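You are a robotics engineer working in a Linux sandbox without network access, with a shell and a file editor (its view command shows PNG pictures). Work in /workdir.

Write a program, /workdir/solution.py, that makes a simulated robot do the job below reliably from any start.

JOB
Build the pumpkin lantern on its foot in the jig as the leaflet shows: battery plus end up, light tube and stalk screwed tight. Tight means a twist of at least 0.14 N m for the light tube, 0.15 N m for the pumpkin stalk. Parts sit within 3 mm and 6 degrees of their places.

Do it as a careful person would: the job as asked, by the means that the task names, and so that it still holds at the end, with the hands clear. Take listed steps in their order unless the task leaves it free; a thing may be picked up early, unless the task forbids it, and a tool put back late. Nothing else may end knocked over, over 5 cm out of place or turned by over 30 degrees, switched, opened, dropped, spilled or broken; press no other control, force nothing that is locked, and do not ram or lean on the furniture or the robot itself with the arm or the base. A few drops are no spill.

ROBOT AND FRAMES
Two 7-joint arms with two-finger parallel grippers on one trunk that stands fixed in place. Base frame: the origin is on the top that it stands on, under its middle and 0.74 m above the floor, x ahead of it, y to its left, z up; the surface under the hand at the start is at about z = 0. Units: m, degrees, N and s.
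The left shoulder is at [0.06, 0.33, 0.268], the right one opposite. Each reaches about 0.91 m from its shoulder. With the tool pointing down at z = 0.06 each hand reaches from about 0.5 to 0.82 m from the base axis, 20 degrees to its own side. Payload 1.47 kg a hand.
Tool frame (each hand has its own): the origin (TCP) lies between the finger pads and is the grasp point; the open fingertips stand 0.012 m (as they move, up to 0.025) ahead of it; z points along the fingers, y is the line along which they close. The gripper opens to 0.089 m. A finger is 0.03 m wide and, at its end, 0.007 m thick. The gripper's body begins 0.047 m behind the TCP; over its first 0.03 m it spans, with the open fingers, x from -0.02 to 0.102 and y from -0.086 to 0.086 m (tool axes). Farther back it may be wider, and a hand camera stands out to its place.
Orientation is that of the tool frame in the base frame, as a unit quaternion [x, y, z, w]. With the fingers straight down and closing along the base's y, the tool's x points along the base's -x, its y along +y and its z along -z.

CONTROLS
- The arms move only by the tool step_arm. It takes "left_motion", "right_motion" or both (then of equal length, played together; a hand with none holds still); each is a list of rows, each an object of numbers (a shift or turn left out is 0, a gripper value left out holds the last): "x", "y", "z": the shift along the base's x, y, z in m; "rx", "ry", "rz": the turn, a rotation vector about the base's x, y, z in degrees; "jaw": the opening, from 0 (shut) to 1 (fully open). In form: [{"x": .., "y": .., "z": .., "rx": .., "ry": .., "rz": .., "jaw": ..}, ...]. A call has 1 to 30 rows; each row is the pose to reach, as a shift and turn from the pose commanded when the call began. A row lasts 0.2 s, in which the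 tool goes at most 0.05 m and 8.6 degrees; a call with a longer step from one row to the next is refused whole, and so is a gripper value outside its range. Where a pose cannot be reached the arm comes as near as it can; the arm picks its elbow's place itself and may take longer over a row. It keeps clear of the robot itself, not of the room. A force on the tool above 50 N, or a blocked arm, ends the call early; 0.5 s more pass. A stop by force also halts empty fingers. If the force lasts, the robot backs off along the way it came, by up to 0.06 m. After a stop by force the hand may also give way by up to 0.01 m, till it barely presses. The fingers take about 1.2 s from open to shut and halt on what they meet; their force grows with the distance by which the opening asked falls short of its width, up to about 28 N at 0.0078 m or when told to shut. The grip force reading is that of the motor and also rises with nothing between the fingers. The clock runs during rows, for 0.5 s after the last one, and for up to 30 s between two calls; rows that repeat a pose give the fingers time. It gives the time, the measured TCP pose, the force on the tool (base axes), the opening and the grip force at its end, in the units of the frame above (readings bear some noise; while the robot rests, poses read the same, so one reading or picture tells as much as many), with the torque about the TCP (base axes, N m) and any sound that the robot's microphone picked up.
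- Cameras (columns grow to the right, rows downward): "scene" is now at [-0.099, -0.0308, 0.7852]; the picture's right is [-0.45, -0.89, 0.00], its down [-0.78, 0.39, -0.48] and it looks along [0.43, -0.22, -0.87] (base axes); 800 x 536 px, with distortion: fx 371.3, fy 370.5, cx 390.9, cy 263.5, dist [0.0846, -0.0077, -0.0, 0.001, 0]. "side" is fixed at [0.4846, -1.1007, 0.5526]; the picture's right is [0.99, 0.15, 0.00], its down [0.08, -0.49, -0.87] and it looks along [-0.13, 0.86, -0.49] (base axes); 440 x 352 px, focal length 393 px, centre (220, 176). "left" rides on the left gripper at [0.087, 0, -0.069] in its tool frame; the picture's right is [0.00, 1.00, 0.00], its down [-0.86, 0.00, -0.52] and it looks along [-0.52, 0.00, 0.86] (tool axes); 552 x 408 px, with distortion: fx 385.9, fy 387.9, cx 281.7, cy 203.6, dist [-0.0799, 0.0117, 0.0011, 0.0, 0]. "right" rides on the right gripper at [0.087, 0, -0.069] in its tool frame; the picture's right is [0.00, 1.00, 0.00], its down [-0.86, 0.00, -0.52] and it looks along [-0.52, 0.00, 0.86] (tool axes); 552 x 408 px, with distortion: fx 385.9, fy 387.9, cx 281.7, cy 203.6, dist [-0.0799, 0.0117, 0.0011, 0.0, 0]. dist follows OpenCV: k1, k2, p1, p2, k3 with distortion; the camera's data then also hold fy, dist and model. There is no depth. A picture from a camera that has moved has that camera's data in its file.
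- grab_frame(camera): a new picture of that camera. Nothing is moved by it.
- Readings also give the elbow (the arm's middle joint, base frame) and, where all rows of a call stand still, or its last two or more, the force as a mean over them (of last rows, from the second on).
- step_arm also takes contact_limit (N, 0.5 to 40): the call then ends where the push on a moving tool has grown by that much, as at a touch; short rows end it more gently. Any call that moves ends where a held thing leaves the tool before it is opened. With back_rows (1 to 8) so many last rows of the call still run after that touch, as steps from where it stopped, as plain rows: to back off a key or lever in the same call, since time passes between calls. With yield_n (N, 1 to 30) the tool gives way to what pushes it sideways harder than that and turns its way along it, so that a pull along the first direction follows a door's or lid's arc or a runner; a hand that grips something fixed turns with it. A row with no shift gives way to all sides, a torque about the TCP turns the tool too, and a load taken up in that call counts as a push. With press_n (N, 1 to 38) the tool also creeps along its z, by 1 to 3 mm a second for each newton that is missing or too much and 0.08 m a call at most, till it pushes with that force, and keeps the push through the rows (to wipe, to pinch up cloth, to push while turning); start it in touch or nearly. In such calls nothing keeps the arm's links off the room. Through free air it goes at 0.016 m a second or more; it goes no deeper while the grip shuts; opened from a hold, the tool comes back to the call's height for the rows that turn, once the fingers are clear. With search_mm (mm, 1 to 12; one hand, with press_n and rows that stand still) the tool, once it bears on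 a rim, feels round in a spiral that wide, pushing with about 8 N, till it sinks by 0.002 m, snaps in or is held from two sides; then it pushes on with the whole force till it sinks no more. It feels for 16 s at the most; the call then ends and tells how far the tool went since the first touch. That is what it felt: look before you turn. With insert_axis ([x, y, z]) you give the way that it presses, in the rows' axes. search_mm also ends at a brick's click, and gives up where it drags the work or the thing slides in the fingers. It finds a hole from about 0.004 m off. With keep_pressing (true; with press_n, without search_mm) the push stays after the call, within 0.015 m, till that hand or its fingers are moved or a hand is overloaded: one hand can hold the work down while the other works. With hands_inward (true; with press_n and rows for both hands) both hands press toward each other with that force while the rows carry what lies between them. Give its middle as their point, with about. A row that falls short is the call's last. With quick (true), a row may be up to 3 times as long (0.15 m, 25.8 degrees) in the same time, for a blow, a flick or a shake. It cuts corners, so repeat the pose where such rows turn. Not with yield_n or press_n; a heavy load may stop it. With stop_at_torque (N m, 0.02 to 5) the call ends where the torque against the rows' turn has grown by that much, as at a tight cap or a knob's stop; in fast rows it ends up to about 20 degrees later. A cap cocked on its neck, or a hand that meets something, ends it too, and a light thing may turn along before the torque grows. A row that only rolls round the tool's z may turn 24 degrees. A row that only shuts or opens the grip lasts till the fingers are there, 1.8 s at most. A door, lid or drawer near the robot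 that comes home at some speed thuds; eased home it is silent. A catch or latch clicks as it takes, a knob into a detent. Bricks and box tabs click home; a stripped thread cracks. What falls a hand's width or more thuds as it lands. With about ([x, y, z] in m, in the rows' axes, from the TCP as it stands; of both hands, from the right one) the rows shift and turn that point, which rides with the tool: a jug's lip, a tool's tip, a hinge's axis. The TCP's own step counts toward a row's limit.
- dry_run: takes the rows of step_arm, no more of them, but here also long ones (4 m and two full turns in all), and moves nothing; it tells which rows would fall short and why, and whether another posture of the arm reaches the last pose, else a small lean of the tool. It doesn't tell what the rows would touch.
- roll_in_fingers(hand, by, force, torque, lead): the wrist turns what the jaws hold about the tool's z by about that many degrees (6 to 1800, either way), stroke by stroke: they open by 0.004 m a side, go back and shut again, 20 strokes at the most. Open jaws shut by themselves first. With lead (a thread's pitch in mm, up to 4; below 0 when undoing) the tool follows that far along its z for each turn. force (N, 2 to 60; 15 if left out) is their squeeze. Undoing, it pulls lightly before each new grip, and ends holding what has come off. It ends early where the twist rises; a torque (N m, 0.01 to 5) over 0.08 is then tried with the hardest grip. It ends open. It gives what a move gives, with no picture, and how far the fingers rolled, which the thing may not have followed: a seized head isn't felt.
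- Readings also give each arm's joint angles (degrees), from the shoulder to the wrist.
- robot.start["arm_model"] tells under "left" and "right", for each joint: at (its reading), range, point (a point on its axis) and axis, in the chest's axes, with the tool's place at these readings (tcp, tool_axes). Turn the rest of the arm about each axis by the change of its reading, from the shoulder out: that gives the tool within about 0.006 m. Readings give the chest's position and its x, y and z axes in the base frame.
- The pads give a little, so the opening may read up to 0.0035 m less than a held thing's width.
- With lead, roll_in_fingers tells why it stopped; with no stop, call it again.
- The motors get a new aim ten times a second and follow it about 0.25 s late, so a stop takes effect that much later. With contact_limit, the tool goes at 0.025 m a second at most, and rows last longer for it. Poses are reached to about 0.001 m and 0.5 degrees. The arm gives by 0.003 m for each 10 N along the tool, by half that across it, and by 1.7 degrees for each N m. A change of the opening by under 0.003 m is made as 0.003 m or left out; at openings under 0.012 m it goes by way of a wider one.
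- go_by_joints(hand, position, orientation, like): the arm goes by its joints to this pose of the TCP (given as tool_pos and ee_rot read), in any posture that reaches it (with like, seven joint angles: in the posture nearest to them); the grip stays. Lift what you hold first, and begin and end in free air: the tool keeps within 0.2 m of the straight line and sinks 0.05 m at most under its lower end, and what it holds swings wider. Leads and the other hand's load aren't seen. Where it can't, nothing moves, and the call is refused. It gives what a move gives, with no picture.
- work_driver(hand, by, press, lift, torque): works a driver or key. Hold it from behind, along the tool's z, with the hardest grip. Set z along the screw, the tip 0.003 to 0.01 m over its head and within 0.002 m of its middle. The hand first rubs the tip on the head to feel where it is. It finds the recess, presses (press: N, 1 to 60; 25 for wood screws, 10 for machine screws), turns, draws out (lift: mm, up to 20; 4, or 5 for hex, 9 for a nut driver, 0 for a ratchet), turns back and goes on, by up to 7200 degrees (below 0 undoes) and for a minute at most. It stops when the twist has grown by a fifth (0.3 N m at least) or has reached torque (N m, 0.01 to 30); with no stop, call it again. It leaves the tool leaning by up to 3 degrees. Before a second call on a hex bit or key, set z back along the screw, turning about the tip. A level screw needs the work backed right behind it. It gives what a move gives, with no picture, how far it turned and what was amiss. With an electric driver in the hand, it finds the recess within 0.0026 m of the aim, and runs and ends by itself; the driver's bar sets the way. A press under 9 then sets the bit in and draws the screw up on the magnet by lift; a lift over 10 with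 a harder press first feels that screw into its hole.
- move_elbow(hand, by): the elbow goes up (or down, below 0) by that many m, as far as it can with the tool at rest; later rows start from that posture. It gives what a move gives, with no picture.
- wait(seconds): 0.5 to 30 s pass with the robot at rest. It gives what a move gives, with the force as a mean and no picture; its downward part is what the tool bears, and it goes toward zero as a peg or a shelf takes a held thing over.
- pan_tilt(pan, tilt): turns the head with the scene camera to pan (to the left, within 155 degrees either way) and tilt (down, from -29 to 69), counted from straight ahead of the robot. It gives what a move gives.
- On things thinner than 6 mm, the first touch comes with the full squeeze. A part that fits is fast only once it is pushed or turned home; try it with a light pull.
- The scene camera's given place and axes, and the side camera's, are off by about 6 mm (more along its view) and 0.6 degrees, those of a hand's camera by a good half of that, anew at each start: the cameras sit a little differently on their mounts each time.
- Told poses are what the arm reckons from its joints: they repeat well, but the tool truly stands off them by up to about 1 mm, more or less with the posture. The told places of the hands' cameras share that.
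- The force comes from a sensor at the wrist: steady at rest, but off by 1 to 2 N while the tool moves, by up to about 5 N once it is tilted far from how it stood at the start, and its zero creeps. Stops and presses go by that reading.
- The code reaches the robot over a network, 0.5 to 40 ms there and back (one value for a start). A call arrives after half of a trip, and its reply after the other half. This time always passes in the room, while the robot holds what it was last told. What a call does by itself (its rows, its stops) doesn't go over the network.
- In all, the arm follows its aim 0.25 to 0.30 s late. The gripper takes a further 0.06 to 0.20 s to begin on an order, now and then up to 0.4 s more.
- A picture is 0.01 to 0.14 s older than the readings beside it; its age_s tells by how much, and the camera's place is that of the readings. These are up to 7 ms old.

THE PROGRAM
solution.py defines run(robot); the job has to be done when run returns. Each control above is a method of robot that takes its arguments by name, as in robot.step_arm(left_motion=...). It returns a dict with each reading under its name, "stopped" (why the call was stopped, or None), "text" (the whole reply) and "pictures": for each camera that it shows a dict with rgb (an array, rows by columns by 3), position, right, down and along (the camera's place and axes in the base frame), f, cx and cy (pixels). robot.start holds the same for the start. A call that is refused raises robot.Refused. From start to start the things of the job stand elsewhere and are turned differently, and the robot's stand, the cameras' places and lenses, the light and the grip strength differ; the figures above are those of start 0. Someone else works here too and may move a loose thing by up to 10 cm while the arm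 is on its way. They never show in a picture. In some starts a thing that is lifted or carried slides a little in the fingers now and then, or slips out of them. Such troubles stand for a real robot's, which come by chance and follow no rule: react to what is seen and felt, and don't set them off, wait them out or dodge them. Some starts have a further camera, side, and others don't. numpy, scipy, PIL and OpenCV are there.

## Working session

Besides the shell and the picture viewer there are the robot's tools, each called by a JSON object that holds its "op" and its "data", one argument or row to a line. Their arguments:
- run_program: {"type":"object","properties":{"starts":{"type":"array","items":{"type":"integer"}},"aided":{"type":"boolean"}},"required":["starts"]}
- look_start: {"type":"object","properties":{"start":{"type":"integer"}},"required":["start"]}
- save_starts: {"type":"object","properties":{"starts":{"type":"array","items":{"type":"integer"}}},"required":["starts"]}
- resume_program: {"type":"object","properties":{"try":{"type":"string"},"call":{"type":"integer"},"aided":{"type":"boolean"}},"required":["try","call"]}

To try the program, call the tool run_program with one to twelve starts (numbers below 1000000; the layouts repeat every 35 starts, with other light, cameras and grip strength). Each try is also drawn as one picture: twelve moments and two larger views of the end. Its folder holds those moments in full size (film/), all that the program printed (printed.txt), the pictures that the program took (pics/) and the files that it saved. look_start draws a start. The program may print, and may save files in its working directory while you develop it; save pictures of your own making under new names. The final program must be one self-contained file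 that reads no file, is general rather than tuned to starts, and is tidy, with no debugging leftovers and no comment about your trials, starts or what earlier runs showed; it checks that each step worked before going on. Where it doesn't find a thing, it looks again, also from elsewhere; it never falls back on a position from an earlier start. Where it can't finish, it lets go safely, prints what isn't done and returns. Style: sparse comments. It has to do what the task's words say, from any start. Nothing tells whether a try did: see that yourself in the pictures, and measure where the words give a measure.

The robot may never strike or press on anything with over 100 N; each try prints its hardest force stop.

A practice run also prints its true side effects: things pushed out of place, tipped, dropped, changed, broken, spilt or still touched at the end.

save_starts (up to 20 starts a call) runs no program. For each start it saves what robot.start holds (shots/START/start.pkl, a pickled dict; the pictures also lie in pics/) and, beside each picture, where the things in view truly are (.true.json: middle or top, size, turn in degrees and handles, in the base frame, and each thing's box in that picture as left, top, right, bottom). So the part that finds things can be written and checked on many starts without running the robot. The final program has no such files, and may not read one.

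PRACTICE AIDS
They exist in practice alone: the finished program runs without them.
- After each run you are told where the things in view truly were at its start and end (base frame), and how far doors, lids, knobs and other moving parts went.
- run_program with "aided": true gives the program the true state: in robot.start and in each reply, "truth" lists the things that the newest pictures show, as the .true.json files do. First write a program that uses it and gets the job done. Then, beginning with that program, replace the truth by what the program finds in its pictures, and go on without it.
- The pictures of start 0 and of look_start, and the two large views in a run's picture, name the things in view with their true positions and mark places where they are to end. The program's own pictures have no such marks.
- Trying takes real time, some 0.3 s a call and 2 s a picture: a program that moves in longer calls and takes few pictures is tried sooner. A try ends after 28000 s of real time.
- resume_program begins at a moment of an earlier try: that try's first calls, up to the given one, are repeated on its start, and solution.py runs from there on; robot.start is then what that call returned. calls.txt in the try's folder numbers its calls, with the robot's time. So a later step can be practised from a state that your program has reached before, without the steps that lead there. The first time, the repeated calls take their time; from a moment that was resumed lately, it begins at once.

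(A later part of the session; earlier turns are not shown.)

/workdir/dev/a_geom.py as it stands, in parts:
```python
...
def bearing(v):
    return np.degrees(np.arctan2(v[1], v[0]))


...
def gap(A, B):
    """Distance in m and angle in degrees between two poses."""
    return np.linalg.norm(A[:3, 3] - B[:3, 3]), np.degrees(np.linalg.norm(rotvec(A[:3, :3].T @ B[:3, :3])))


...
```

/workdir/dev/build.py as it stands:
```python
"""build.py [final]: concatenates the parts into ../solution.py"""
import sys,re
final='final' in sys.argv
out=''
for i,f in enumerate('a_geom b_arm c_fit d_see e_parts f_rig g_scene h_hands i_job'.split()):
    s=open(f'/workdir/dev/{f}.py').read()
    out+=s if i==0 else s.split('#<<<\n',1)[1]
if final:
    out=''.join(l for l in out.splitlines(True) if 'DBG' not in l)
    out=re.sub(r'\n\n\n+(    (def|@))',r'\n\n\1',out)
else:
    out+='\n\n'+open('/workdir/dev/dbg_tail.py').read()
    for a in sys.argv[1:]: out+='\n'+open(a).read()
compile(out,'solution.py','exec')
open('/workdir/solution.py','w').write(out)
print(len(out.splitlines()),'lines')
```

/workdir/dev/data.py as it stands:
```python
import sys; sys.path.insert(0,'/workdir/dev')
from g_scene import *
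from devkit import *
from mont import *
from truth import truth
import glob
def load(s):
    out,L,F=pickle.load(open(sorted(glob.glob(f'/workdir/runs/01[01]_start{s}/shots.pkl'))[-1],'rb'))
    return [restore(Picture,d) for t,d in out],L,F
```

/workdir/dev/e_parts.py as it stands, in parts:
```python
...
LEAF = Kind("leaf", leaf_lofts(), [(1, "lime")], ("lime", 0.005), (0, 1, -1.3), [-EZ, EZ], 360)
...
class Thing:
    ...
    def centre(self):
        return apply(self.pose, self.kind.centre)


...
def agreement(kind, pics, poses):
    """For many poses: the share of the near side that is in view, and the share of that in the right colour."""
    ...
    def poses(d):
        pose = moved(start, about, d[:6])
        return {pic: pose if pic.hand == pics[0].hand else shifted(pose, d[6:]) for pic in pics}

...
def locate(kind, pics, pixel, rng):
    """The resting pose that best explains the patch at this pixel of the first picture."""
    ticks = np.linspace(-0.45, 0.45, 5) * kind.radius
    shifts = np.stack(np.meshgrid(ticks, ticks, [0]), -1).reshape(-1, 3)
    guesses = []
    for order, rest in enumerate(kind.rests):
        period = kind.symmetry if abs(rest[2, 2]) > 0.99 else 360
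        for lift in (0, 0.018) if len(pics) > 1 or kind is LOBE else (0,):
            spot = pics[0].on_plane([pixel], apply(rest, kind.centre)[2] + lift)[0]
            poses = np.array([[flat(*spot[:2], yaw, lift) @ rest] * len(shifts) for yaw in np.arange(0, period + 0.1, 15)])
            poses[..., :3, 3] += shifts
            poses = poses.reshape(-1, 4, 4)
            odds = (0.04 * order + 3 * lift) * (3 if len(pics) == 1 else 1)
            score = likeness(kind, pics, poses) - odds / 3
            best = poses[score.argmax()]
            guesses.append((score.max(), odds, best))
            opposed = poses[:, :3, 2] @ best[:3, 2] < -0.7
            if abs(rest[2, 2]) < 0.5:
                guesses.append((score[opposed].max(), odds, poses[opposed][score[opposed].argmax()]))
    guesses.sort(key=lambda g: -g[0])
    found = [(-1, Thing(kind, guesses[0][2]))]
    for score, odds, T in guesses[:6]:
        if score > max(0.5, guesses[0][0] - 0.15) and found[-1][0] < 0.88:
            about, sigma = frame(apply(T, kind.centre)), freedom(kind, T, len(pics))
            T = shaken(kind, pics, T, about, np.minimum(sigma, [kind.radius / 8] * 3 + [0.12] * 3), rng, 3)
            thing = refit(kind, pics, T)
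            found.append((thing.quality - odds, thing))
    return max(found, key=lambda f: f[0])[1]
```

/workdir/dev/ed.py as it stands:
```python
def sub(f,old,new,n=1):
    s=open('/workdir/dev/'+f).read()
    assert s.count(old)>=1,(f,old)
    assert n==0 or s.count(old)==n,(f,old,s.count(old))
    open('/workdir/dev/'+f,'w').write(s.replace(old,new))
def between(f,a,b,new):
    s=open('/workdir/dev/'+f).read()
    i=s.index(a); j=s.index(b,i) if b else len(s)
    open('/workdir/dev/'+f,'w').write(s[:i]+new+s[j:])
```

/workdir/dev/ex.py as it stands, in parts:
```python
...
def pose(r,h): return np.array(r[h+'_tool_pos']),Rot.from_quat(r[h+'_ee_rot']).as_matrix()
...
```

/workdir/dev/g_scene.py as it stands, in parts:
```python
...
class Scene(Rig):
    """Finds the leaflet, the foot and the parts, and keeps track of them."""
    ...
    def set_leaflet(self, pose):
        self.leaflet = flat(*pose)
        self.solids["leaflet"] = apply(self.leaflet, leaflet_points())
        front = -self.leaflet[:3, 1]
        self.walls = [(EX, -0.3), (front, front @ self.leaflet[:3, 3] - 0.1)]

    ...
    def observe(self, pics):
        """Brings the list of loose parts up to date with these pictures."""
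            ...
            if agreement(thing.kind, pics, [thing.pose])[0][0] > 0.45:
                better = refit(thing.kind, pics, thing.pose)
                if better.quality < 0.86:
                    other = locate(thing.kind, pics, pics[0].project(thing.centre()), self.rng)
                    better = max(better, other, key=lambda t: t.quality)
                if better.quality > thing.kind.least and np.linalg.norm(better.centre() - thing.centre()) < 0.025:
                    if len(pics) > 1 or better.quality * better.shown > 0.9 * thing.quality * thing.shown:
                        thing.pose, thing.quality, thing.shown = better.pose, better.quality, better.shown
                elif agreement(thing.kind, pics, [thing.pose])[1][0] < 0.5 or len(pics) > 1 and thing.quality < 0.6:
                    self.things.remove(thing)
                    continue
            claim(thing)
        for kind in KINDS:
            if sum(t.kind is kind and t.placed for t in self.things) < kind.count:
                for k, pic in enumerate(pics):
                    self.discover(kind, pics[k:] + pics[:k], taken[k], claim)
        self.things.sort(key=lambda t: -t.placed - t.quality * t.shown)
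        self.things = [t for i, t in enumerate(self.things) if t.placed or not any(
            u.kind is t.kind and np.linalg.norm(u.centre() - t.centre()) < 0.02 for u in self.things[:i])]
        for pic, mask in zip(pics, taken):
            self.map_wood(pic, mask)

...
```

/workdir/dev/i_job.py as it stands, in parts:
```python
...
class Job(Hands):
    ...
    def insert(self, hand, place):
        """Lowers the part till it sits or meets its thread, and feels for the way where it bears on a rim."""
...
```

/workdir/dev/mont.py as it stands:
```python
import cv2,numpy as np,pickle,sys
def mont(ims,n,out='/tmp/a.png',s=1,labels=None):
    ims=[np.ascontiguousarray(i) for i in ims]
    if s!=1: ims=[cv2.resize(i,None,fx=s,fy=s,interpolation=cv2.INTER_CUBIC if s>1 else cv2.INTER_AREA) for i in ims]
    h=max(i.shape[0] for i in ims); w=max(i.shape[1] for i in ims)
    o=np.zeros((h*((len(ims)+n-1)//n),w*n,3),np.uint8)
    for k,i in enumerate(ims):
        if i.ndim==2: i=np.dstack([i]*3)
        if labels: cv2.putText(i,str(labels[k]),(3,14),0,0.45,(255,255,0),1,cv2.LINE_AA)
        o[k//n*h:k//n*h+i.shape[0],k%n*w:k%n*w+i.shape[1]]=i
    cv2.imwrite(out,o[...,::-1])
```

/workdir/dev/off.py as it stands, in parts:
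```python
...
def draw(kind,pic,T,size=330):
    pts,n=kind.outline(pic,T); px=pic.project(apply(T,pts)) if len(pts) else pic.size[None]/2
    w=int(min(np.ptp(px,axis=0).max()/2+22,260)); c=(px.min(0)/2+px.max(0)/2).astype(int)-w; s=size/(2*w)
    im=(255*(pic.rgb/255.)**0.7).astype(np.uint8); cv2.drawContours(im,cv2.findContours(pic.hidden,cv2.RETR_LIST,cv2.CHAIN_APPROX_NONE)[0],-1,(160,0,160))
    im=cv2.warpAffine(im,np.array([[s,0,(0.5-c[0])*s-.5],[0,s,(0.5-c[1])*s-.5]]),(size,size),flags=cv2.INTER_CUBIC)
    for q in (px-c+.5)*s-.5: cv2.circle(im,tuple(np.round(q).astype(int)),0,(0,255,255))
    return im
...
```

View /tmp/a.png

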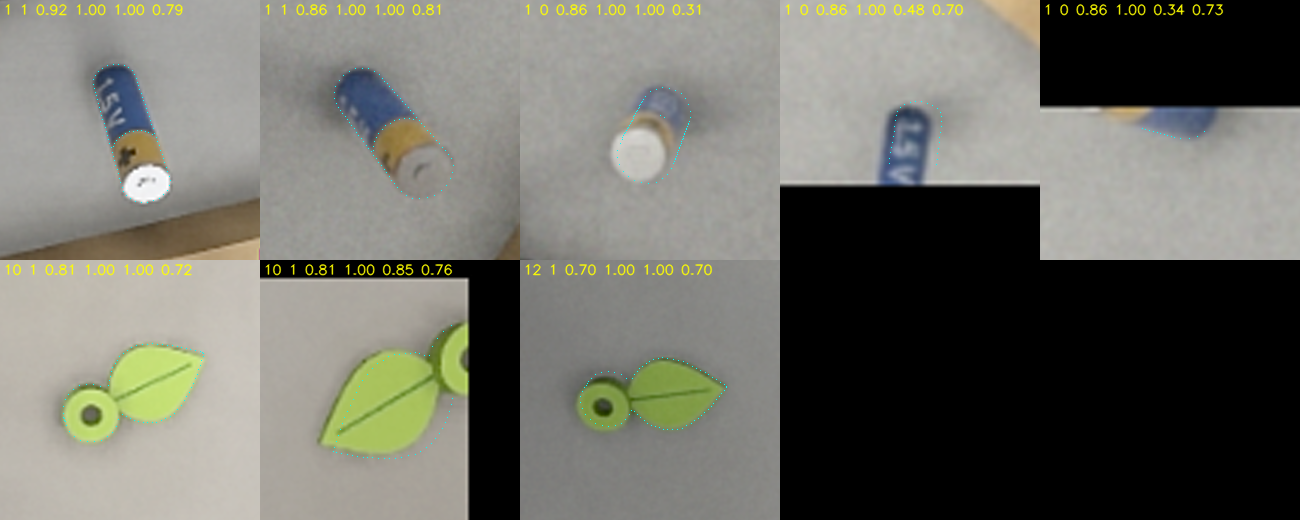

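```bash
cd /workdir/dev; cat > /tmp/t3.py <<'E'
import sys; sys.path.insert(0,'/workdir/dev')
from data import *
from off import draw
import e_parts
ims=[];lab=[]
class R: pass
old=e_parts.refit
def rf(kind,pics,T,**o):
    t=old(kind,pics,T,**o)
    if kind is LEAF:
        print(round(T[2,2]),t.quality,agreement(kind,pics,[t.pose]),gap(T,t.pose)); ims.append(draw(kind,pics[0],T,260)); ims.append(draw(kind,pics[0],t.pose,260)); lab.extend(['',f'{round(T[2,2])} {t.quality:.2f}'])
    return t
e_parts.refit=rf
for s,K in ((10,LEAF),(12,LEAF)):
    P,L,F=load(s); r=R(); r.start=pickle.load(open(f'/workdir/shots/{s}/start.pkl','rb'))
    sc=Scene(r); sc.set_leaflet((L[0,3],L[1,3],bearing(L[:3,0]))); sc.foot=F
    for p in P: sc.observe([p])
mont(ims,4,labels=lab)
E
python3 /tmp/t3.py
```

```text
1 0.2737622347753765 (array([1.]), array([0.75])) (np.float64(0.003686956761033564), np.float64(11.01178914784531))
-1 0.2601262466643152 (array([1.]), array([0.7])) (np.float64(0.001237501346418857), np.float64(7.530387155674202))
1 0.3278043815916477 (array([1.]), array([0.7])) (np.float64(0.002332155929205694), np.float64(9.393347368127927))
-1 0.8109497698111499 (array([1.]), array([0.72])) (np.float64(0.002537156881809724), np.float64(1.316751417598411))
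1 0.289603382219065 (array([0.78]), array([0.9])) (np.float64(0.004053201715957507), np.float64(4.47716118398668))
-1 0.7779494316102168 (array([0.9]), array([0.69])) (np.float64(0.005293649650219211), np.float64(4.832569374386212))
1 0.33325105721164733 (array([1.]), array([0.84])) (np.float64(0.0027086689876944315), np.float64(11.225973544588689))
-1 0.6962718778018633 (array([1.]), array([0.7])) (np.float64(0.00567308323327303), np.float64(5.536128333774067))
```

View /tmp/a.png

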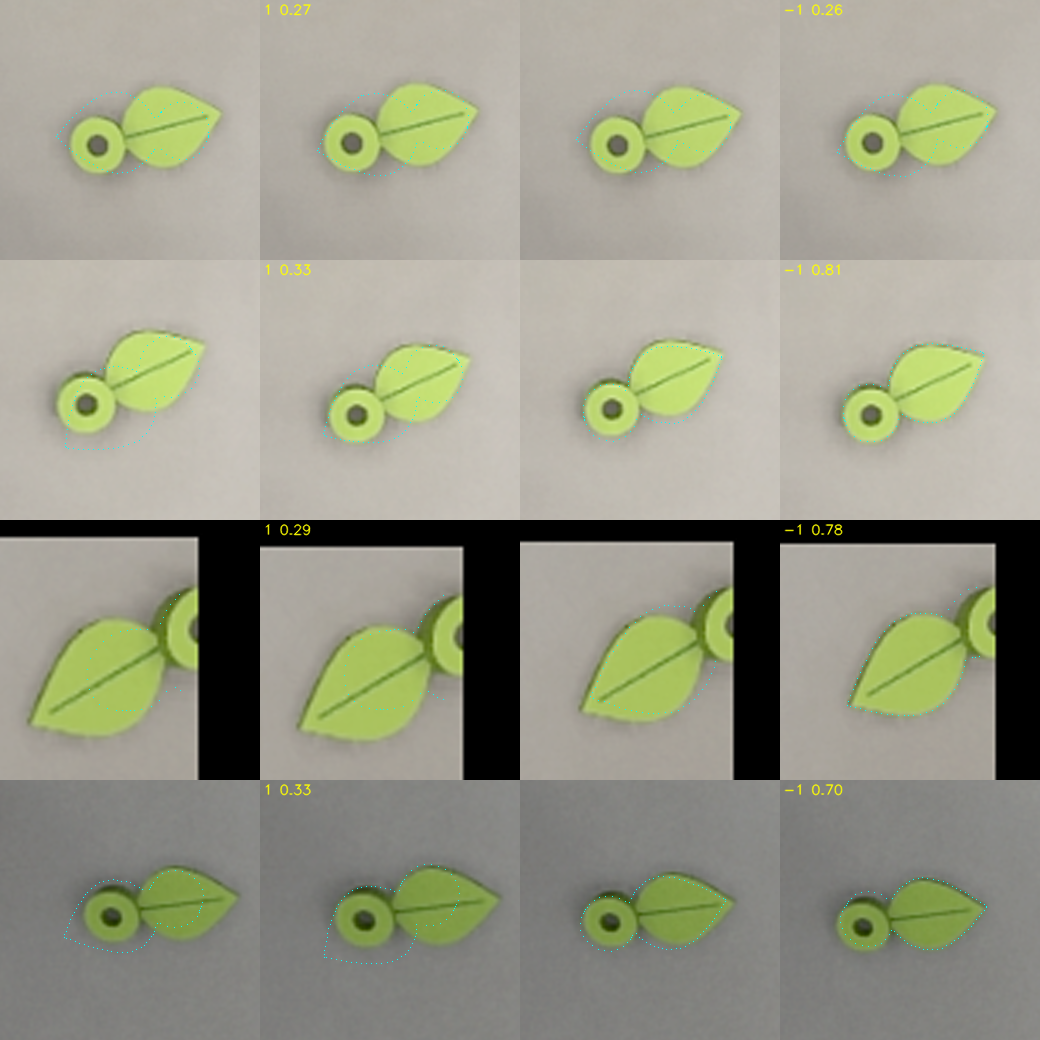

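```bash
cd /workdir/dev; python3 - <<'E'
from ed import *
sub('e_parts.py','''            opposed = poses[:, :3, 2] @ best[:3, 2] < -0.7
            if abs(rest[2, 2]) < 0.5:
''','''            long = 0 if kind is LEAF else 2
            opposed = poses[:, :3, long] @ best[:3, long] < -0.7
            if opposed.any():
''')
sub('g_scene.py','''                elif agreement(thing.kind, pics, [thing.pose])[1][0] < 0.5 or len(pics) > 1 and thing.quality < 0.6:
                    self.things.remove(thing)
                    continue
''','''                elif agreement(thing.kind, pics, [thing.pose])[1][0] < 0.5 or len(pics) > 1 and thing.quality < 0.6:
                    close = np.linalg.norm(pics[0].pose[:3, 3] - thing.centre()) < 0.37
                    if close or thing.quality < 0.6:
                        self.things.remove(thing)
                        continue
                    thing.quality -= 0.2
''')
E
python3 t_det.py 1 10 12 2 14 20 25; python3 build.py
```

```text
1 time 8.7 8 wood 2384
 batt 3mm q0.66 t0/0; lobe 1mm q0.95 t101/79 x11; lobe 4mm q0.92 t96/86 x6; lobe 1mm q0.97 t101/79 x11; lobe 1mm q0.97 t101/79 x11; lobe 1mm q0.96 t102/79 x12; lobe 2mm q0.94 t100/79 x10; crow 2mm q0.97 t0/0; leaf 2mm q0.93 t0/0; ligh 1mm q0.91 t90/90; stal 1mm q0.89 t0/0;
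  extra []
10 time 10.6 8 wood 2730
 batt 1mm q0.87 t0/0; lobe 2mm q0.98 t101/79 x11; lobe 2mm q0.98 t101/79 x11; lobe 3mm q0.77 t101/79 x11; lobe 1mm q0.92 t101/101 x11; lobe 1mm q0.97 t101/79 x11; lobe 6mm q0.52 t100/101 x10; crow 2mm q0.97 t0/0; leaf 2mm q0.95 t0/0; ligh 2mm q0.91 t90/90; stal 3mm q0.93 t0/0;
  extra []
12 time 6.3 7 wood 2674
 batt 3mm q0.98 t0/0; lobe 2mm q0.94 t101/79 x11; lobe 2mm q0.97 t101/79 x11; lobe 2mm q0.95 t102/79 x12; lobe 2mm q0.88 t102/79 x12; lobe 1mm q0.94 t101/79 x11; lobe 22mm q0.77 t101/101 x11; crow 2mm q0.98 t0/0; leaf 1mm q0.96 t0/0; ligh 1mm q0.91 t0/0; stal 3mm q0.85 t0/0;
  extra []
2 time 9.5 9 wood 2654
 batt 4mm q0.72 t0/0; lobe 2mm q0.96 t101/79 x11; lobe 6mm q0.92 t101/101 x11; lobe 2mm q0.95 t100/79 x10; lobe 2mm q0.96 t100/79 x10; lobe 2mm q0.86 t94/86 x4; lobe 3mm q0.80 t100/79 x10; crow 4mm q0.98 t0/0; leaf 0mm q0.97 t0/0; ligh 3mm q0.96 t90/90; stal 3mm q0.89 t0/0;
  extra []
14 time 8.1 9 wood 2650
 batt 2mm q0.78 t0/0; lobe 3mm q0.97 t102/79 x12; lobe 4mm q0.92 t101/79 x11; lobe 3mm q0.93 t100/79 x10; lobe 3mm q0.97 t101/79 x11; lobe 3mm q0.97 t101/79 x11; lobe 1mm q0.98 t101/79 x11; crow 3mm q0.97 t0/0; leaf 4mm q0.97 t0/0; ligh 1mm q0.95 t90/90; stal 3mm q0.91 t0/0;
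  extra []
20 time 5.4 8 wood 2644
 batt 1mm q0.68 t0/0; lobe 2mm q0.95 t100/79 x10; lobe 2mm q0.91 t89/90 x127; lobe 1mm q0.95 t101/79 x11; lobe 2mm q0.98 t101/79 x11; lobe 2mm q0.96 t101/79 x11; lobe 2mm q0.97 t101/79 x11; crow 1mm q0.99 t0/0; leaf 2mm q0.98 t0/0; ligh 2mm q0.91 t90/90; stal 2mm q0.75 t0/0;
  extra []
25 time 7.8 8 wood 2652
 batt 3mm q0.85 t0/0; lobe 3mm q0.93 t101/79 x11; lobe 2mm q0.93 t101/79 x11; lobe 2mm q0.95 t100/79 x10; lobe 2mm q0.93 t102/79 x12; lobe 2mm q0.92 t90/90 x127; lobe 3mm q0.97 t100/101 x10; crow 4mm q0.98 t0/0; leaf 2mm q0.95 t0/0; ligh 0mm q0.89 t90/90; stal 3mm q0.95 t0/0;
  extra []
2011 lines
```

{"op": "run_program", "data": {
  "starts": [0,1,2,5,6,10],
  "aided": true
}}

```text
start 0: the program ran to its end; ended at 1487 s after 599 calls; force stops 3, the hardest at 60 N; side effects: pk foot was pushed out of place; pk stalk is still touched; picture: runs/020_start0/film.png
truly, at the start (base frame, m): battery middle [0.228, 0.014, 0.025], turned -60.0 degrees; pumpkin lobe middle [0.181, -0.192, 0.019], turned -117.0 degrees; pumpkin lobe middle [0.262, -0.363, 0.019], turned 27.0 degrees; pumpkin lobe middle [0.389, -0.054, 0.019], turned 11.0 degrees; pumpkin lobe middle [0.422, -0.305, 0.019], turned 82.0 degrees; pumpkin lobe middle [0.486, -0.251, 0.019], turned 116.0 degrees; pumpkin lobe middle [0.548, -0.093, 0.019], turned 54.0 degrees; pumpkin crown middle [0.166, 0.066, 0.012], turned 125.0 degrees; pumpkin leaf middle [0.605, -0.524, 0.004], turned -19.0 degrees; light tube middle [0.578, -0.358, 0.016], turned -61.0 degrees; pumpkin stalk middle [0.782, -0.235, 0.016], turned -160.0 degrees; lantern foot middle [0.375, -0.191, 0.016], turned -45.0 degrees; lantern leaflet middle [0.628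, 0.026, 0.133], turned -49.0 degrees
truly, at the end (base frame, m): battery middle [0.271, -0.385, 0.156], turned -133.0 degrees; pumpkin lobe middle [0.291, -0.353, 0.197], turned 63.0 degrees; pumpkin lobe middle [0.225, -0.398, 0.185], turned -176.0 degrees; pumpkin lobe middle [0.244, -0.357, 0.196], turned 126.0 degrees; pumpkin lobe middle [0.296, -0.43, 0.177], turned -55.0 degrees; pumpkin lobe middle [0.251, -0.434, 0.175], turned -117.0 degrees; pumpkin lobe middle [0.316, -0.391, 0.187], turned 3.0 degrees; pumpkin crown middle [0.27, -0.408, 0.243], turned 99.0 degrees; pumpkin leaf middle [0.272, -0.431, 0.252], turned -84.0 degrees; light tube middle [0.271, -0.399, 0.21], turned 122.0 degrees; pumpkin stalk middle [0.27, -0.418, 0.284], turned -25.0 degrees; lantern foot middle [0.271, -0.382, 0.143], turned -55.0 degrees
add: no way was found to grip the lobe
add: the lobe has slid in the right hand
add: the stalk did not screw down
add: the stalk is not seen in the right hand
add: the stalk is not seen in the right hand
add: the stalk is not seen in the right hand
add: the stalk did not screw down
add: the right arm stopped on its way: stopped (right hand): the force on the tool passed its limit at 59 N (the readings are from after the stop); the commanded pose is now the measured one
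add: the right arm stopped on its way: stopped (right hand): the force on the tool passed its limit at 52 N (the readings are from after the stop); the commanded pose is now the measured one
put_down: the right arm stopped on its way: stopped (right hand): the force on the tool passed its limit at 60 N (the readings are from after the stop); the commanded pose is now the measured one
Not done: stalk

start 1: the program ran to its end; ended at 173 s after 114 calls; force stops 0; side effects: none; picture: runs/020_start1/film.png
truly, at the start (base frame, m): battery middle [0.41, 0.295, 0.025], turned 83.0 degrees; pumpkin lobe middle [0.22, 0.332, 0.019], turned 64.0 degrees; pumpkin lobe middle [0.508, 0.486, 0.019], turned 125.0 degrees; pumpkin lobe middle [0.767, 0.247, 0.019], turned -150.0 degrees; pumpkin lobe middle [0.257, 0.223, 0.019], turned 59.0 degrees; pumpkin lobe middle [0.295, -0.004, 0.037], turned 22.0 degrees; pumpkin lobe middle [0.424, 0.078, 0.019], turned -101.0 degrees; pumpkin crown middle [0.619, 0.386, 0.012], turned -176.0 degrees; pumpkin leaf middle [0.264, 0.102, 0.004], turned 137.0 degrees; light tube middle [0.358, 0.029, 0.016], turned -142.0 degrees; pumpkin stalk middle [0.182, -0.15, 0.016], turned -5.0 degrees; lantern leaflet middle [0.602, -0.052, 0.133], turned -134.0 degrees; lantern foot middle [0.375, 0.191, 0.016], turned -135.0 degrees
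truly, at the end (base frame, m): battery middle [0.375, 0.19, 0.029], turned 67.0 degrees; pumpkin lobe middle [0.22, 0.332, 0.019], turned 64.0 degrees; pumpkin lobe middle [0.508, 0.486, 0.019], turned 125.0 degrees; pumpkin lobe middle [0.767, 0.247, 0.019], turned -150.0 degrees; pumpkin lobe middle [0.257, 0.223, 0.019], turned 59.0 degrees; pumpkin lobe middle [0.295, -0.004, 0.037], turned 22.0 degrees; pumpkin lobe middle [0.424, 0.078, 0.019], turned -101.0 degrees; pumpkin crown middle [0.619, 0.386, 0.012], turned -176.0 degrees; pumpkin leaf middle [0.264, 0.102, 0.004], turned 137.0 degrees; light tube middle [0.358, 0.029, 0.016], turned -142.0 degrees; pumpkin stalk middle [0.182, -0.15, 0.016], turned -5.0 degrees; lantern foot middle [0.375, 0.191, 0.016], turned -135.0 degrees
add: no way was found to grip the light tube
add: no way was found to grip the light tube
add: no way was found to grip the light tube
add: no way was found to grip the light tube
add: no way was found to grip the light tube
add: no way was found to grip the light tube
add: no way was found to grip the light tube
Not done: light tube, lobe, crown, leaf, stalk

start 2: the program did not end by itself; ended at 559 s after 317 calls; force stops 0; side effects: pk lobe is still touched; picture: runs/020_start2/film.png
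truly, at the start (base frame, m): battery middle [0.083, -0.005, 0.025], turned -147.0 degrees; pumpkin lobe middle [0.189, 0.031, 0.019], turned 28.0 degrees; pumpkin lobe middle [0.404, 0.162, 0.019], turned 20.0 degrees; pumpkin lobe middle [0.173, -0.104, 0.019], turned 30.0 degrees; pumpkin lobe middle [0.285, -0.406, 0.019], turned -105.0 degrees; pumpkin lobe middle [0.327, -0.199, 0.019], turned -63.0 degrees; pumpkin lobe middle [0.24, -0.206, 0.019], turned -175.0 degrees; pumpkin crown middle [0.298, 0.274, 0.012], turned -93.0 degrees; pumpkin leaf middle [0.386, -0.368, 0.004], turned -136.0 degrees; light tube middle [0.178, -0.391, 0.016], turned 0.0 degrees; pumpkin stalk middle [0.416, -0.224, 0.016], turned 43.0 degrees; lantern foot middle [0.33, -0.1, 0.016], turned -90.0 degrees; lantern leaflet middle [0.609, -0.138, 0.133], turned -92.0 degrees
truly, at the end (base frame, m): battery middle [0.329, -0.1, 0.029], turned -146.0 degrees; pumpkin lobe middle [0.189, 0.031, 0.019], turned 28.0 degrees; pumpkin lobe middle [0.371, -0.123, 0.06], turned -29.0 degrees; pumpkin lobe middle [0.173, -0.104, 0.099], turned 30.0 degrees; pumpkin lobe middle [0.329, -0.053, 0.06], turned 91.0 degrees; pumpkin lobe middle [0.37, -0.075, 0.06], turned 31.0 degrees; pumpkin lobe middle [0.33, -0.146, 0.06], turned -89.0 degrees; pumpkin crown middle [0.298, 0.274, 0.012], turned -93.0 degrees; pumpkin leaf middle [0.386, -0.368, 0.004], turned -136.0 degrees; light tube middle [0.33, -0.1, 0.085], turned 92.0 degrees; pumpkin stalk middle [0.416, -0.224, 0.016], turned 43.0 degrees; lantern foot middle [0.33, -0.1, 0.016], turned -89.0 degrees; lantern leaflet middle [0.609, -0.138, 0.133], turned -92.0 degrees
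solution.py:1303: RuntimeWarning: Mean of empty slice.
  spill = (colour(pic, name) * ((pic.hidden | taken) == 0))[grown(mask, 17) > grown(mask, 7)].mean()
  ret = ret.dtype.type(ret / rcount)

start 5: the program ran to its end; ended at 788 s after 527 calls; force stops 0; side effects: none; picture: runs/020_start5/film.png
truly, at the start (base frame, m): battery middle [0.375, -0.058, 0.025], turned -169.0 degrees; pumpkin lobe middle [0.204, 0.12, 0.019], turned -123.0 degrees; pumpkin lobe middle [0.215, -0.213, 0.019], turned 136.0 degrees; pumpkin lobe middle [0.27, 0.059, 0.019], turned -35.0 degrees; pumpkin lobe middle [0.727, -0.429, 0.019], turned 40.0 degrees; pumpkin lobe middle [0.443, -0.288, 0.019], turned -91.0 degrees; pumpkin lobe middle [0.322, -0.409, 0.019], turned 135.0 degrees; pumpkin crown middle [0.055, -0.116, 0.012], turned -169.0 degrees; pumpkin leaf middle [0.559, -0.152, 0.004], turned -140.0 degrees; light tube middle [0.205, -0.303, 0.016], turned 68.0 degrees; pumpkin stalk middle [0.458, -0.074, 0.016], turned 86.0 degrees; lantern leaflet middle [0.634, 0.002, 0.133], turned -42.0 degrees; lantern foot middle [0.375, -0.191, 0.016], turned -45.0 degrees
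truly, at the end (base frame, m): battery middle [0.375, -0.191, 0.029], turned 176.0 degrees; pumpkin lobe middle [0.387, -0.145, 0.06], turned 75.0 degrees; pumpkin lobe middle [0.215, -0.213, 0.019], turned 136.0 degrees; pumpkin lobe middle [0.329, -0.203, 0.06], turned -165.0 degrees; pumpkin lobe middle [0.408, -0.224, 0.06], turned -45.0 degrees; pumpkin lobe middle [0.42, -0.178, 0.06], turned 15.0 degrees; pumpkin lobe middle [0.341, -0.157, 0.06], turned 135.0 degrees; pumpkin crown middle [0.055, -0.116, 0.012], turned -169.0 degrees; pumpkin leaf middle [0.559, -0.152, 0.004], turned -140.0 degrees; light tube middle [0.375, -0.19, 0.085], turned 158.0 degrees; pumpkin stalk middle [0.458, -0.074, 0.016], turned 86.0 degrees; lantern foot middle [0.375, -0.19, 0.016], turned -45.0 degrees
solution.py:1303: RuntimeWarning: Mean of empty slice.
  spill = (colour(pic, name) * ((pic.hidden | taken) == 0))[grown(mask, 17) > grown(mask, 7)].mean()
  ret = ret.dtype.type(ret / rcount)
add: no way was found to grip the lobe
add: no way was found to grip the lobe
add: no way was found to grip the lobe
add: no way was found to grip the lobe
add: no way was found to grip the lobe
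add: no way was found to grip the lobe
add: no way was found to grip the lobe
add: no way was found to grip the lobe
Not done: lobe, crown, leaf, stalk

start 6: the program ran to its end; ended at 610 s after 365 calls; force stops 0; side effects: none; picture: runs/020_start6/film.png
truly, at the start (base frame, m): battery middle [0.349, -0.062, 0.025], turned -6.0 degrees; pumpkin lobe middle [0.075, -0.078, 0.019], turned 60.0 degrees; pumpkin lobe middle [0.16, -0.183, 0.019], turned 107.0 degrees; pumpkin lobe middle [0.316, 0.01, 0.037], turned 138.0 degrees; pumpkin lobe middle [0.233, -0.273, 0.019], turned -138.0 degrees; pumpkin lobe middle [0.559, -0.189, 0.019], turned -141.0 degrees; pumpkin lobe middle [0.599, -0.526, 0.019], turned -140.0 degrees; pumpkin crown middle [0.205, 0.165, 0.012], turned 137.0 degrees; pumpkin leaf middle [0.543, -0.424, 0.004], turned -20.0 degrees; light tube middle [0.397, -0.344, 0.016], turned -50.0 degrees; pumpkin stalk middle [0.707, -0.406, 0.016], turned -151.0 degrees; lantern leaflet middle [0.555, 0.095, 0.133], turned -49.0 degrees; lantern foot middle [0.375, -0.191, 0.016], turned -45.0 degrees
truly, at the end (base frame, m): battery middle [0.375, -0.191, 0.029], turned -20.0 degrees; pumpkin lobe middle [0.075, -0.078, 0.019], turned 60.0 degrees; pumpkin lobe middle [0.363, -0.236, 0.06], turned -104.0 degrees; pumpkin lobe middle [0.341, -0.158, 0.06], turned 136.0 degrees; pumpkin lobe middle [0.386, -0.145, 0.06], turned 76.0 degrees; pumpkin lobe middle [0.42, -0.177, 0.06], turned 16.0 degrees; pumpkin lobe middle [0.409, -0.223, 0.06], turned -44.0 degrees; pumpkin crown middle [0.205, 0.165, 0.012], turned 137.0 degrees; pumpkin leaf middle [0.543, -0.424, 0.004], turned -20.0 degrees; light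 tube middle [0.375, -0.191, 0.085], turned -101.0 degrees; pumpkin stalk middle [0.707, -0.406, 0.016], turned -151.0 degrees; lantern foot middle [0.375, -0.191, 0.016], turned -44.0 degrees
add: no way was found to grip the lobe
add: no way was found to grip the lobe
add: no way was found to grip the lobe
add: no way was found to grip the lobe
add: no way was found to grip the lobe
add: no way was found to grip the lobe
add: no way was found to grip the lobe
Not done: lobe, crown, leaf, stalk

start 10: the program ran to its end; ended at 902 s after 603 calls; force stops 0; side effects: none; picture: runs/020_start10/film.png
truly, at the start (base frame, m): battery middle [0.525, 0.162, 0.025], turned 149.0 degrees; pumpkin lobe middle [0.277, 0.412, 0.019], turned 8.0 degrees; pumpkin lobe middle [0.394, 0.288, 0.019], turned 91.0 degrees; pumpkin lobe middle [0.587, 0.181, 0.019], turned -19.0 degrees; pumpkin lobe middle [0.291, 0.096, 0.019], turned 179.0 degrees; pumpkin lobe middle [0.223, 0.274, 0.019], turned -76.0 degrees; pumpkin lobe middle [0.267, 0.13, 0.025], turned 104.0 degrees; pumpkin crown middle [0.715, 0.303, 0.012], turned -1.0 degrees; pumpkin leaf middle [0.125, -0.098, 0.004], turned 98.0 degrees; light tube middle [0.093, 0.07, 0.016], turned 54.0 degrees; pumpkin stalk middle [0.27, -0.07, 0.016], turned -129.0 degrees; lantern leaflet middle [0.571, -0.06, 0.133], turned -134.0 degrees; lantern foot middle [0.375, 0.191, 0.016], turned -135.0 degrees
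truly, at the end (base frame, m): battery middle [0.375, 0.191, 0.029], turned 136.0 degrees; pumpkin lobe middle [0.342, 0.157, 0.06], turned -133.0 degrees; pumpkin lobe middle [0.388, 0.146, 0.06], turned -73.0 degrees; pumpkin lobe middle [0.407, 0.225, 0.06], turned 47.0 degrees; pumpkin lobe middle [0.42, 0.18, 0.06], turned -13.0 degrees; pumpkin lobe middle [0.223, 0.274, 0.019], turned -76.0 degrees; pumpkin lobe middle [0.329, 0.201, 0.06], turned 167.0 degrees; pumpkin crown middle [0.715, 0.303, 0.012], turned -1.0 degrees; pumpkin leaf middle [0.125, -0.098, 0.004], turned 98.0 degrees; light tube middle [0.375, 0.191, 0.085], turned 48.0 degrees; pumpkin stalk middle [0.27, -0.07, 0.016], turned -129.0 degrees; lantern leaflet middle [0.571, -0.06, 0.133], turned -134.0 degrees
add: no way was found to grip the lobe
add: no way was found to grip the lobe
add: no way was found to grip the lobe
add: the lobe is not where it was
add: no way was found to grip the lobe
add: no way was found to grip the lobe
add: no way was found to grip the lobe
add: no way was found to grip the lobe
add: no way was found to grip the lobe
add: no way was found to grip the lobe
add: no way was found to grip the lobe
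Not done: lobe, crown, leaf, stalk
```

```bash
cd /workdir/runs; for s in 0 1 2 5 6 10; do tail -1 020_start$s/log.txt | cut -c1-200; done; cut -c1-200 020_start0/log.txt | grep -v forces | grep -v "] grip"
```

```text
[1487] TROUBLE run None | 
[173] TROUBLE run None | 
[557] grip left 0.012 27.7
[788] TROUBLE run None | 
[610] TROUBLE run None | 
[902] TROUBLE run None | 
[21] cal left 5 0.94 [-0.92 -3.32 -2.57] [ 0.02 -0.06  0.07] [ 374.33 -191.26    0.03] 15.172489844041287
[45] cal right 5 0.96 [ 6.93 -1.48 -7.49] [-0.   -0.49  0.14] [ 374.46 -191.6    -0.05] 14.784995427832559
[64] === add battery 11
[78] pick battery right q0.85 d2.1 a0.0 tilt0 w0.014 True [0.23 0.01 0.02]
[87] held battery right ['r'] q0.89 s0.81 [ 0.91  0.74 -2.39] [-0.23 -1.03 -0.05] | err [ 0.81 -2.19 -1.23] tilt 1/1
[94] down right [-0.06  0.44 -1.23] F [-0.3 -0.6  0.9] M [-0.01 -0.03 -0.02] 0.0134 True []
[100] review [('battery', 0.72)]
[100] === add light tube 10
[110] pick light tube right q0.84 d1.2 a0.1 tilt0 w0.032 False [ 0.59 -0.35  0.01]
[127] held light tube right ['l', 'r'] q0.82 s0.92 [ 0.69 -0.03 -2.76] [-0.06  4.13  0.25] | err [-0.13 -0.92  0.26] tilt 49/50
[145] held light tube left ['l', 'r'] q0.71 s0.78 [ 0.08 -0.39 -0.35] [0.07 0.22 0.12] | err [-1.33 -0.69  0.49] tilt 1/1
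[150] down left [-1.13 -0.77  5.66] F [0.  0.4 0.6] M [ 0.06 -0.02  0.  ] 0.0317 True []
[215] roll left [  0.01   0.52 117.57] F [ 0.6  0.2 -0.1] M [-0.02  0.06 -0.01] 0.0474 False ['fingers rolled: 1000.0', 'strokes: 7']
[239] stopped roll_in_fingers the twist at the wrist rose to the torque asked for
[239] roll left [ -0.06   0.88 117.27] F [ 0.3 -0.1  0. ] M [-0.01  0.03  0.  ] 0.0474 True ['fingers rolled: 90.0', 'strokes: 3']
[245] proud -0.0904932326232788 True
[258] foot left 2 0.91 [ 0.15 -0.06 -0.09] 1.9052219033823334
[275] foot right 2 0.97 [ 0.26  0.   -0.12] 2.0774533001466846
[275] === add lobe 9
[285] pick lobe right q0.65 d1.2 a2.4 tilt21 w0.012 False [ 0.18 -0.19  0.02]
[301] held lobe right ['l', 'r'] q0.88 s0.91 [-0.36 -0.66 -2.74] [ 1.11 -2.45 -0.08] | err [ 0.11 -0.56  0.17] tilt 42/139
[314] held lobe left ['l'] q0.78 s0.75 [ 0.29  0.63 -0.5 ] [ 0.09 -0.61  0.02] | err [-1.03  0.03 -0.71] tilt 1/180
[322] down left [-0.39 -0.69  0.09] F [ 0.  -1.2  0. ] M [-0.08 -0.04 -0.01] 0.0122 True []
[326] === add lobe 8
[340] pick lobe right q0.77 d2.3 a1.5 tilt11 w0.012 False [ 0.55 -0.09  0.01]
[359] held lobe right ['l', 'r'] q0.65 s0.91 [ 1.    0.75 -2.16] [ 0.76 -0.34 -1.21] | err [-0.57 -1.   -0.28] tilt 135/135
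[363] held lobe right ['l', 'r'] q0.70 s0.92 [ 1.11  0.46 -2.07] [ 0.68 -0.17 -1.21] | err [-0.83 -1.05 -0.11] tilt 135/135
[376] held lobe left ['l'] q0.87 s0.80 [-0.99  0.25  3.26] [-0.03  2.57  0.05] | err [-0.82 -0.34 -0.47] tilt 177/177
[385] down left [-0.33  2.15  0.03] F [ 0.9 -0.4  0.1] M [ 0.01 -0.08 -0.01] 0.0122 True []
[388] === add lobe 7
[402] pick lobe right q0.73 d1.7 a0.4 tilt10 w0.012 False [ 0.39 -0.05  0.02]
[418] held lobe right ['l', 'r'] q0.86 s0.91 [-1.44 -0.59 -0.78] [-0.02 -1.04  0.04] | err [-0.38 -0.96 -0.85] tilt 46/134
[432] held lobe left ['l'] q0.85 s0.75 [-0.54 -0.43  0.03] [ 0.08 -0.53  0.  ] | err [-0.71  0.39 -0.51] tilt 0/180
[441] down left [-2.39  0.56 -0.06] F [ 1.4 -1.  -0.1] M [-0.02 -0.14 -0.01] 0.0122 True []
[443] === add lobe 6
[457] TROUBLE add no way was found to grip the lobe | pick:1574 < fetch:1754 < add:1936
[457] === add lobe 6
[467] pick lobe right q0.78 d2.6 a0.6 tilt10 w0.012 False [ 0.42 -0.31  0.02]
[489] held lobe right ['l', 'r'] q0.89 s0.51 [-0.21  1.21 -1.53] [-0.09 -0.26  0.45] | err [ 0.18 -0.17  1.46] tilt 45/135
[501] refused left [  38.   16.   16.   91.   16.   70. -130.] [  46.   51.   43.   29.  -34.  106. -157.]
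[506] held lobe left ['l'] q0.68 s0.77 [-1.74 -0.68  2.72] [0.47 0.61 0.18] | err [-0.59 -1.18 -0.66] tilt 1/179
[515] down left [ 1.01 -0.87 -0.76] F [ 0.8 -0.4  0.4] M [ 0.05  0.1  -0.02] 0.0122 True []
[518] === add lobe 5
[532] pick lobe right q0.69 d6.0 a1.3 tilt10 w0.012 False [ 0.26 -0.36  0.01]
[541] refused right [ -1.  -7.  21. 153. -20.   6.  74.] [ 37.  20.  -0. 148. -61. -49.  12.]
[549] held lobe right ['l', 'r'] q0.56 s0.98 [-4.23 -0.36  5.54] [ -0.21 -18.22   0.44] | err [-0.33 -0.43 -3.22] tilt 73/102
[549] TROUBLE add the lobe has slid in the right hand | hand_over:1692 < fetch:1757 < add:1936
[549] === add lobe 4
[558] refused right [  31.   -5.    4.  126. -110.  -46.   78.] [ 24.   1.   1. 117. -22.  18. -18.]
[558] refused right [  31.   -5.    4.  126. -110.  -46.   78.] [ 28.  -2.   3. 122. -66. -14.  30.]
[560] refused right [ 27.  -1.   3. 121. -70. -14.  33.] [ 24.   1.   1. 117. -22.  18. -18.]
[573] held lobe right ['l', 'r'] q0.87 s0.97 [ 5.75  0.4  -4.59] [ 0.1 -4.8  0.1] | err [-0.31 -1.44 -0.78] tilt 69/111
[590] held lobe left ['l'] q0.86 s0.73 [-1.28 -0.51 -0.05] [-0.37 -0.09  0.33] | err [-1.67 -0.43 -0.74] tilt 1/179
[599] down left [ 0.07  0.76 -0.55] F [ 0.8 -0.8  0.4] M [ 0.03  0.06 -0.01] 0.0122 True []
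[601] === add lobe 4
[617] pick lobe right q0.77 d0.6 a0.5 tilt9 w0.06 False [ 0.49 -0.25  0.02]
[638] held lobe right ['l', 'r'] q0.80 s0.86 [-0.25  0.08  1.81] [-0.01 -1.83 -0.38] | err [ 0.55 -0.34 -1.18] tilt 133/47
[654] held lobe left ['l'] q0.89 s0.75 [-1.24 -0.39  0.03] [0.2  0.5  0.06] | err [-1.38 -0.72 -1.52] tilt 179/1
[663] down left [ 1.03 -0.21  0.59] F [ 0.6 -1.   0.4] M [-0.11  0.05 -0.02] 0.0122 True []
[668] review [('battery', 1.0), ('lobe', 0.76), ('lobe', 0.93), ('lobe', 0.75), ('lobe', 0.92), ('lobe', 0.93), ('lobe', 0.68)]
[668] === add crown 3
[685] pick crown right q0.75 d0.8 a0.0 tilt0 w0.026 True [0.17 0.07 0.01]
[696] held crown right ['r'] q0.69 s0.75 [-0.53  1.46 -0.42] [ 0.16  0.76 -0.03] | err [ 0.93 -0.77 -0.15] tilt 1/0
[702] down right [ 0.2   0.19 -0.16] F [ 1.5 -0.4  0.5] M [ 0.05 -0.09 -0.01] 0.024 True []
[708] review [('battery', 1.0), ('lobe', 0.97), ('lobe', 1.0), ('lobe', 1.0), ('lobe', 0.96), ('lobe', 0.97), ('lobe', 0.87), ('crown', 0.99)]
[708] === add leaf 2
[717] pick leaf right q0.88 d1.6 a0.1 tilt0 w0.022 True [ 0.6  -0.52  0.  ]
[726] held leaf right ['r'] q0.88 s0.84 [-0.25  1.53  0.89] [-0.15  0.5   0.41] | err [ 0.39 -1.28 -0.75] tilt 0/0
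[731] down right [ 0.5   0.59 -1.02] F [-0.6 -0.2  0.7] M [ 0.01 -0.1  -0.01] 0.0218 True []
[738] review [('battery', 1.0), ('lobe', 0.99), ('crown', 0.98), ('lobe', 1.0), ('lobe', 1.0), ('lobe', 0.96), ('lobe', 0.96), ('lobe', 0.89), ('leaf', 0.91)]
[738] === add stalk 1
[750] pick stalk right q0.83 d0.5 a0.0 tilt20 w0.023 False [ 0.78 -0.24  0.01]
[760] held stalk right ['r'] q0.65 s0.87 [-2.07  1.68  1.93] [-0.07  2.09 -0.75] | err [-1.59 -1.84 -3.88] tilt 2/0
[772] held stalk right ['r', 'l'] q0.69 s0.59 [ 0.6   1.64 -0.3 ] [ 0.06  0.   -0.77] | err [-0.22 -2.38 -0.15] tilt 0/0
[789] pick stalk right q0.68 d1.5 a0.0 tilt0 w0.023 True [ 0.75 -0.35  0.01]
[799] held stalk right ['r'] q0.91 s0.85 [ 0.75  1.37 -0.77] [-0.24 -0.08 -0.57] | err [-0.93 -1.62 -0.9 ] tilt 0/0
[803] down right [-0.33 -0.26  8.88] F [-1.3 -0.1 -3.3] M [ 0.05  0.16 -0.04] 0.023 True []
[803] recentre (np.float64(0.002931753161213199), np.float64(0.4724084816953436))
[866] roll right [ -0.63   0.76 184.67] F [-0.3 -0.2  0.5] M [ 0.02 -0.03 -0.01] 0.0346 False ['fingers rolled: 960.0', 'strokes: 6']
[927] roll right [  0.09   1.02 183.37] F [-0.3 -0.3  0.9] M [ 0.04 -0.02 -0.03] 0.0346 False ['fingers rolled: 900.0', 'strokes: 6']
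[932] proud 0.9120944475389803 False
[1004] roll right [  0.14   0.38 187.17] F [-0.5  0.1  0.2] M [-0.02 -0.05 -0.02] 0.0346 False ['fingers rolled: -1030.0', 'strokes: 6']
[1075] stopped roll_in_fingers it has come off its thread and is still held
[1075] roll right [ -0.62   1.04 196.57] F [-0.1 -0.2  0.1] M [ 0.03  0.01 -0.03] 0.0224 True ['fingers rolled: -950.0', 'strokes: 6']
[1076] TROUBLE add the stalk did not screw down | screw:1901 < add:1940
[1077] === add stalk 0
[1092] held stalk right ['r', 'l'] q0.78 s0.79 [-2.57  2.12 -2.81] [  0.71   2.98 -14.08] | err [-0.11 -1.9  -1.81] tilt 3/1
[1110] pick stalk right q0.83 d1.2 a0.0 tilt0 w0.023 True [ 0.36 -0.44  0.01]
[1119] held stalk right ['r'] q0.00 s0.00 [ 0. -0.  0.] [-0. -0.  0.] | err [-0.71  0.01 -0.95] tilt 0/0
[1126] held stalk right ['r', 'l'] q0.34 s0.58 [-1.87  0.12  1.47] [-0.04 -1.75 -0.25] | err [-2.73  0.12 -2.39] tilt 2/0
[1126] TROUBLE add the stalk is not seen in the right hand | examine:1633 < bring:1808 < add:1937
[1126] === add stalk 0
[1133] held stalk right ['r', 'l'] q0.32 s0.59 [-1.73 -0.03  1.52] [ 0.06 -2.83 -1.52] | err [-2.68  0.25 -2.42] tilt 3/0
[1133] TROUBLE add the stalk is not seen in the right hand | examine:1633 < bring:1808 < add:1937
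[1133] === add stalk 0
[1141] held stalk right ['r', 'l'] q0.36 s0.58 [-2.5   0.38  1.98] [-0.04  0.1  -0.  ] | err [-3.22 -0.1  -2.93] tilt 0/0
[1141] TROUBLE add the stalk is not seen in the right hand | examine:1633 < bring:1808 < add:1937
[1141] === add stalk 0
[1153] held stalk right ['r', 'l'] q0.84 s0.42 [ 0.66  2.34 -0.59] [-0.22  0.67 -1.03] | err [-1.25 -1.97 -0.77] tilt 1/0
[1169] pick stalk right q0.83 d0.3 a0.2 tilt0 w0.023 True [ 0.36 -0.44  0.01]
[1178] held stalk right ['r'] q0.64 s0.85 [-0.86  1.87  0.56] [-0.14  2.01 -1.81] | err [-0.55 -2.19 -0.69] tilt 2/0
[1191] held stalk right ['r', 'l'] q0.71 s0.56 [-0.38  1.93  0.21] [-0.   -0.21 -0.85] | err [-0.28 -2.44 -0.36] tilt 0/0
[1195] down right [-0.23  0.15 11.11] F [-0.5 -0.4  1. ] M [ 0.03  0.04 -0.02] 0.023 True []
[1212] felt right [ 0.17 -0.75  5.71] F [-0.7  0.1  6.5] M [ 0.12 -0.15 -0.01] 0.023 False ['the right tool went since the first touch: [-0.0005, -0.0012, -0.0049]']
[1214] down right [-0.27 -1.15  6.31] F [ 1.5  0.4 -0.1] M [ 0.15 -0.27 -0.03] 0.023 True []
[1277] roll right [  0.94   0.99 181.87] F [-0.6 -0.1  0.3] M [ 0.03 -0.05 -0.02] 0.0349 False ['fingers rolled: 1030.0', 'strokes: 7']
[1337] roll right [  1.69   0.19 181.87] F [-0.3 -0.2  0.3] M [ 0.04  0.01 -0.02] 0.0349 False ['fingers rolled: 900.0', 'strokes: 6']
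[1342] proud 0.7120944475390023 False
[1414] roll right [  0.43   0.65 187.27] F [-0.4 -0.2  0.2] M [ 0.04 -0.01 -0.01] 0.0349 False ['fingers rolled: -1030.0', 'strokes: 6']
[1476] roll right [ -0.14   0.39 192.67] F [ 0.  -0.4  0.3] M [ 0.06  0.05 -0.01] 0.0349 False ['fingers rolled: -820.0', 'strokes: 6']
[1478] TROUBLE add the stalk did not screw down | screw:1901 < add:1940
[1479] === add stalk 0
[1482] stopped go_by_joints stopped (right hand): the force on the tool passed its limit at 59 N (the readings are from after the stop); the commanded pose is now the measured one
[1482] TROUBLE add the right arm stopped on its way: stopped (right hand): the force on the tool passed its limit at 59 N (the readings are from after the stop); the commanded pose is now the measured
[1482] === add stalk 0
[1484] stopped go_by_joints stopped (right hand): the force on the tool passed its limit at 52 N (the readings are from after the stop); the commanded pose is now the measured one
[1484] TROUBLE add the right arm stopped on its way: stopped (right hand): the force on the tool passed its limit at 52 N (the readings are from after the stop); the commanded pose is now the measured
[1486] stopped go_by_joints stopped (right hand): the force on the tool passed its limit at 60 N (the readings are from after the stop); the commanded pose is now the measured one
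[1486] TROUBLE put_down the right arm stopped on its way: stopped (right hand): the force on the tool passed its limit at 60 N (the readings are from after the stop); the commanded pose is now the mea
[1487] cpu 97.022636518 wall 9124.050458192825 1908.327229976654
[1487] TROUBLE run None | 
```

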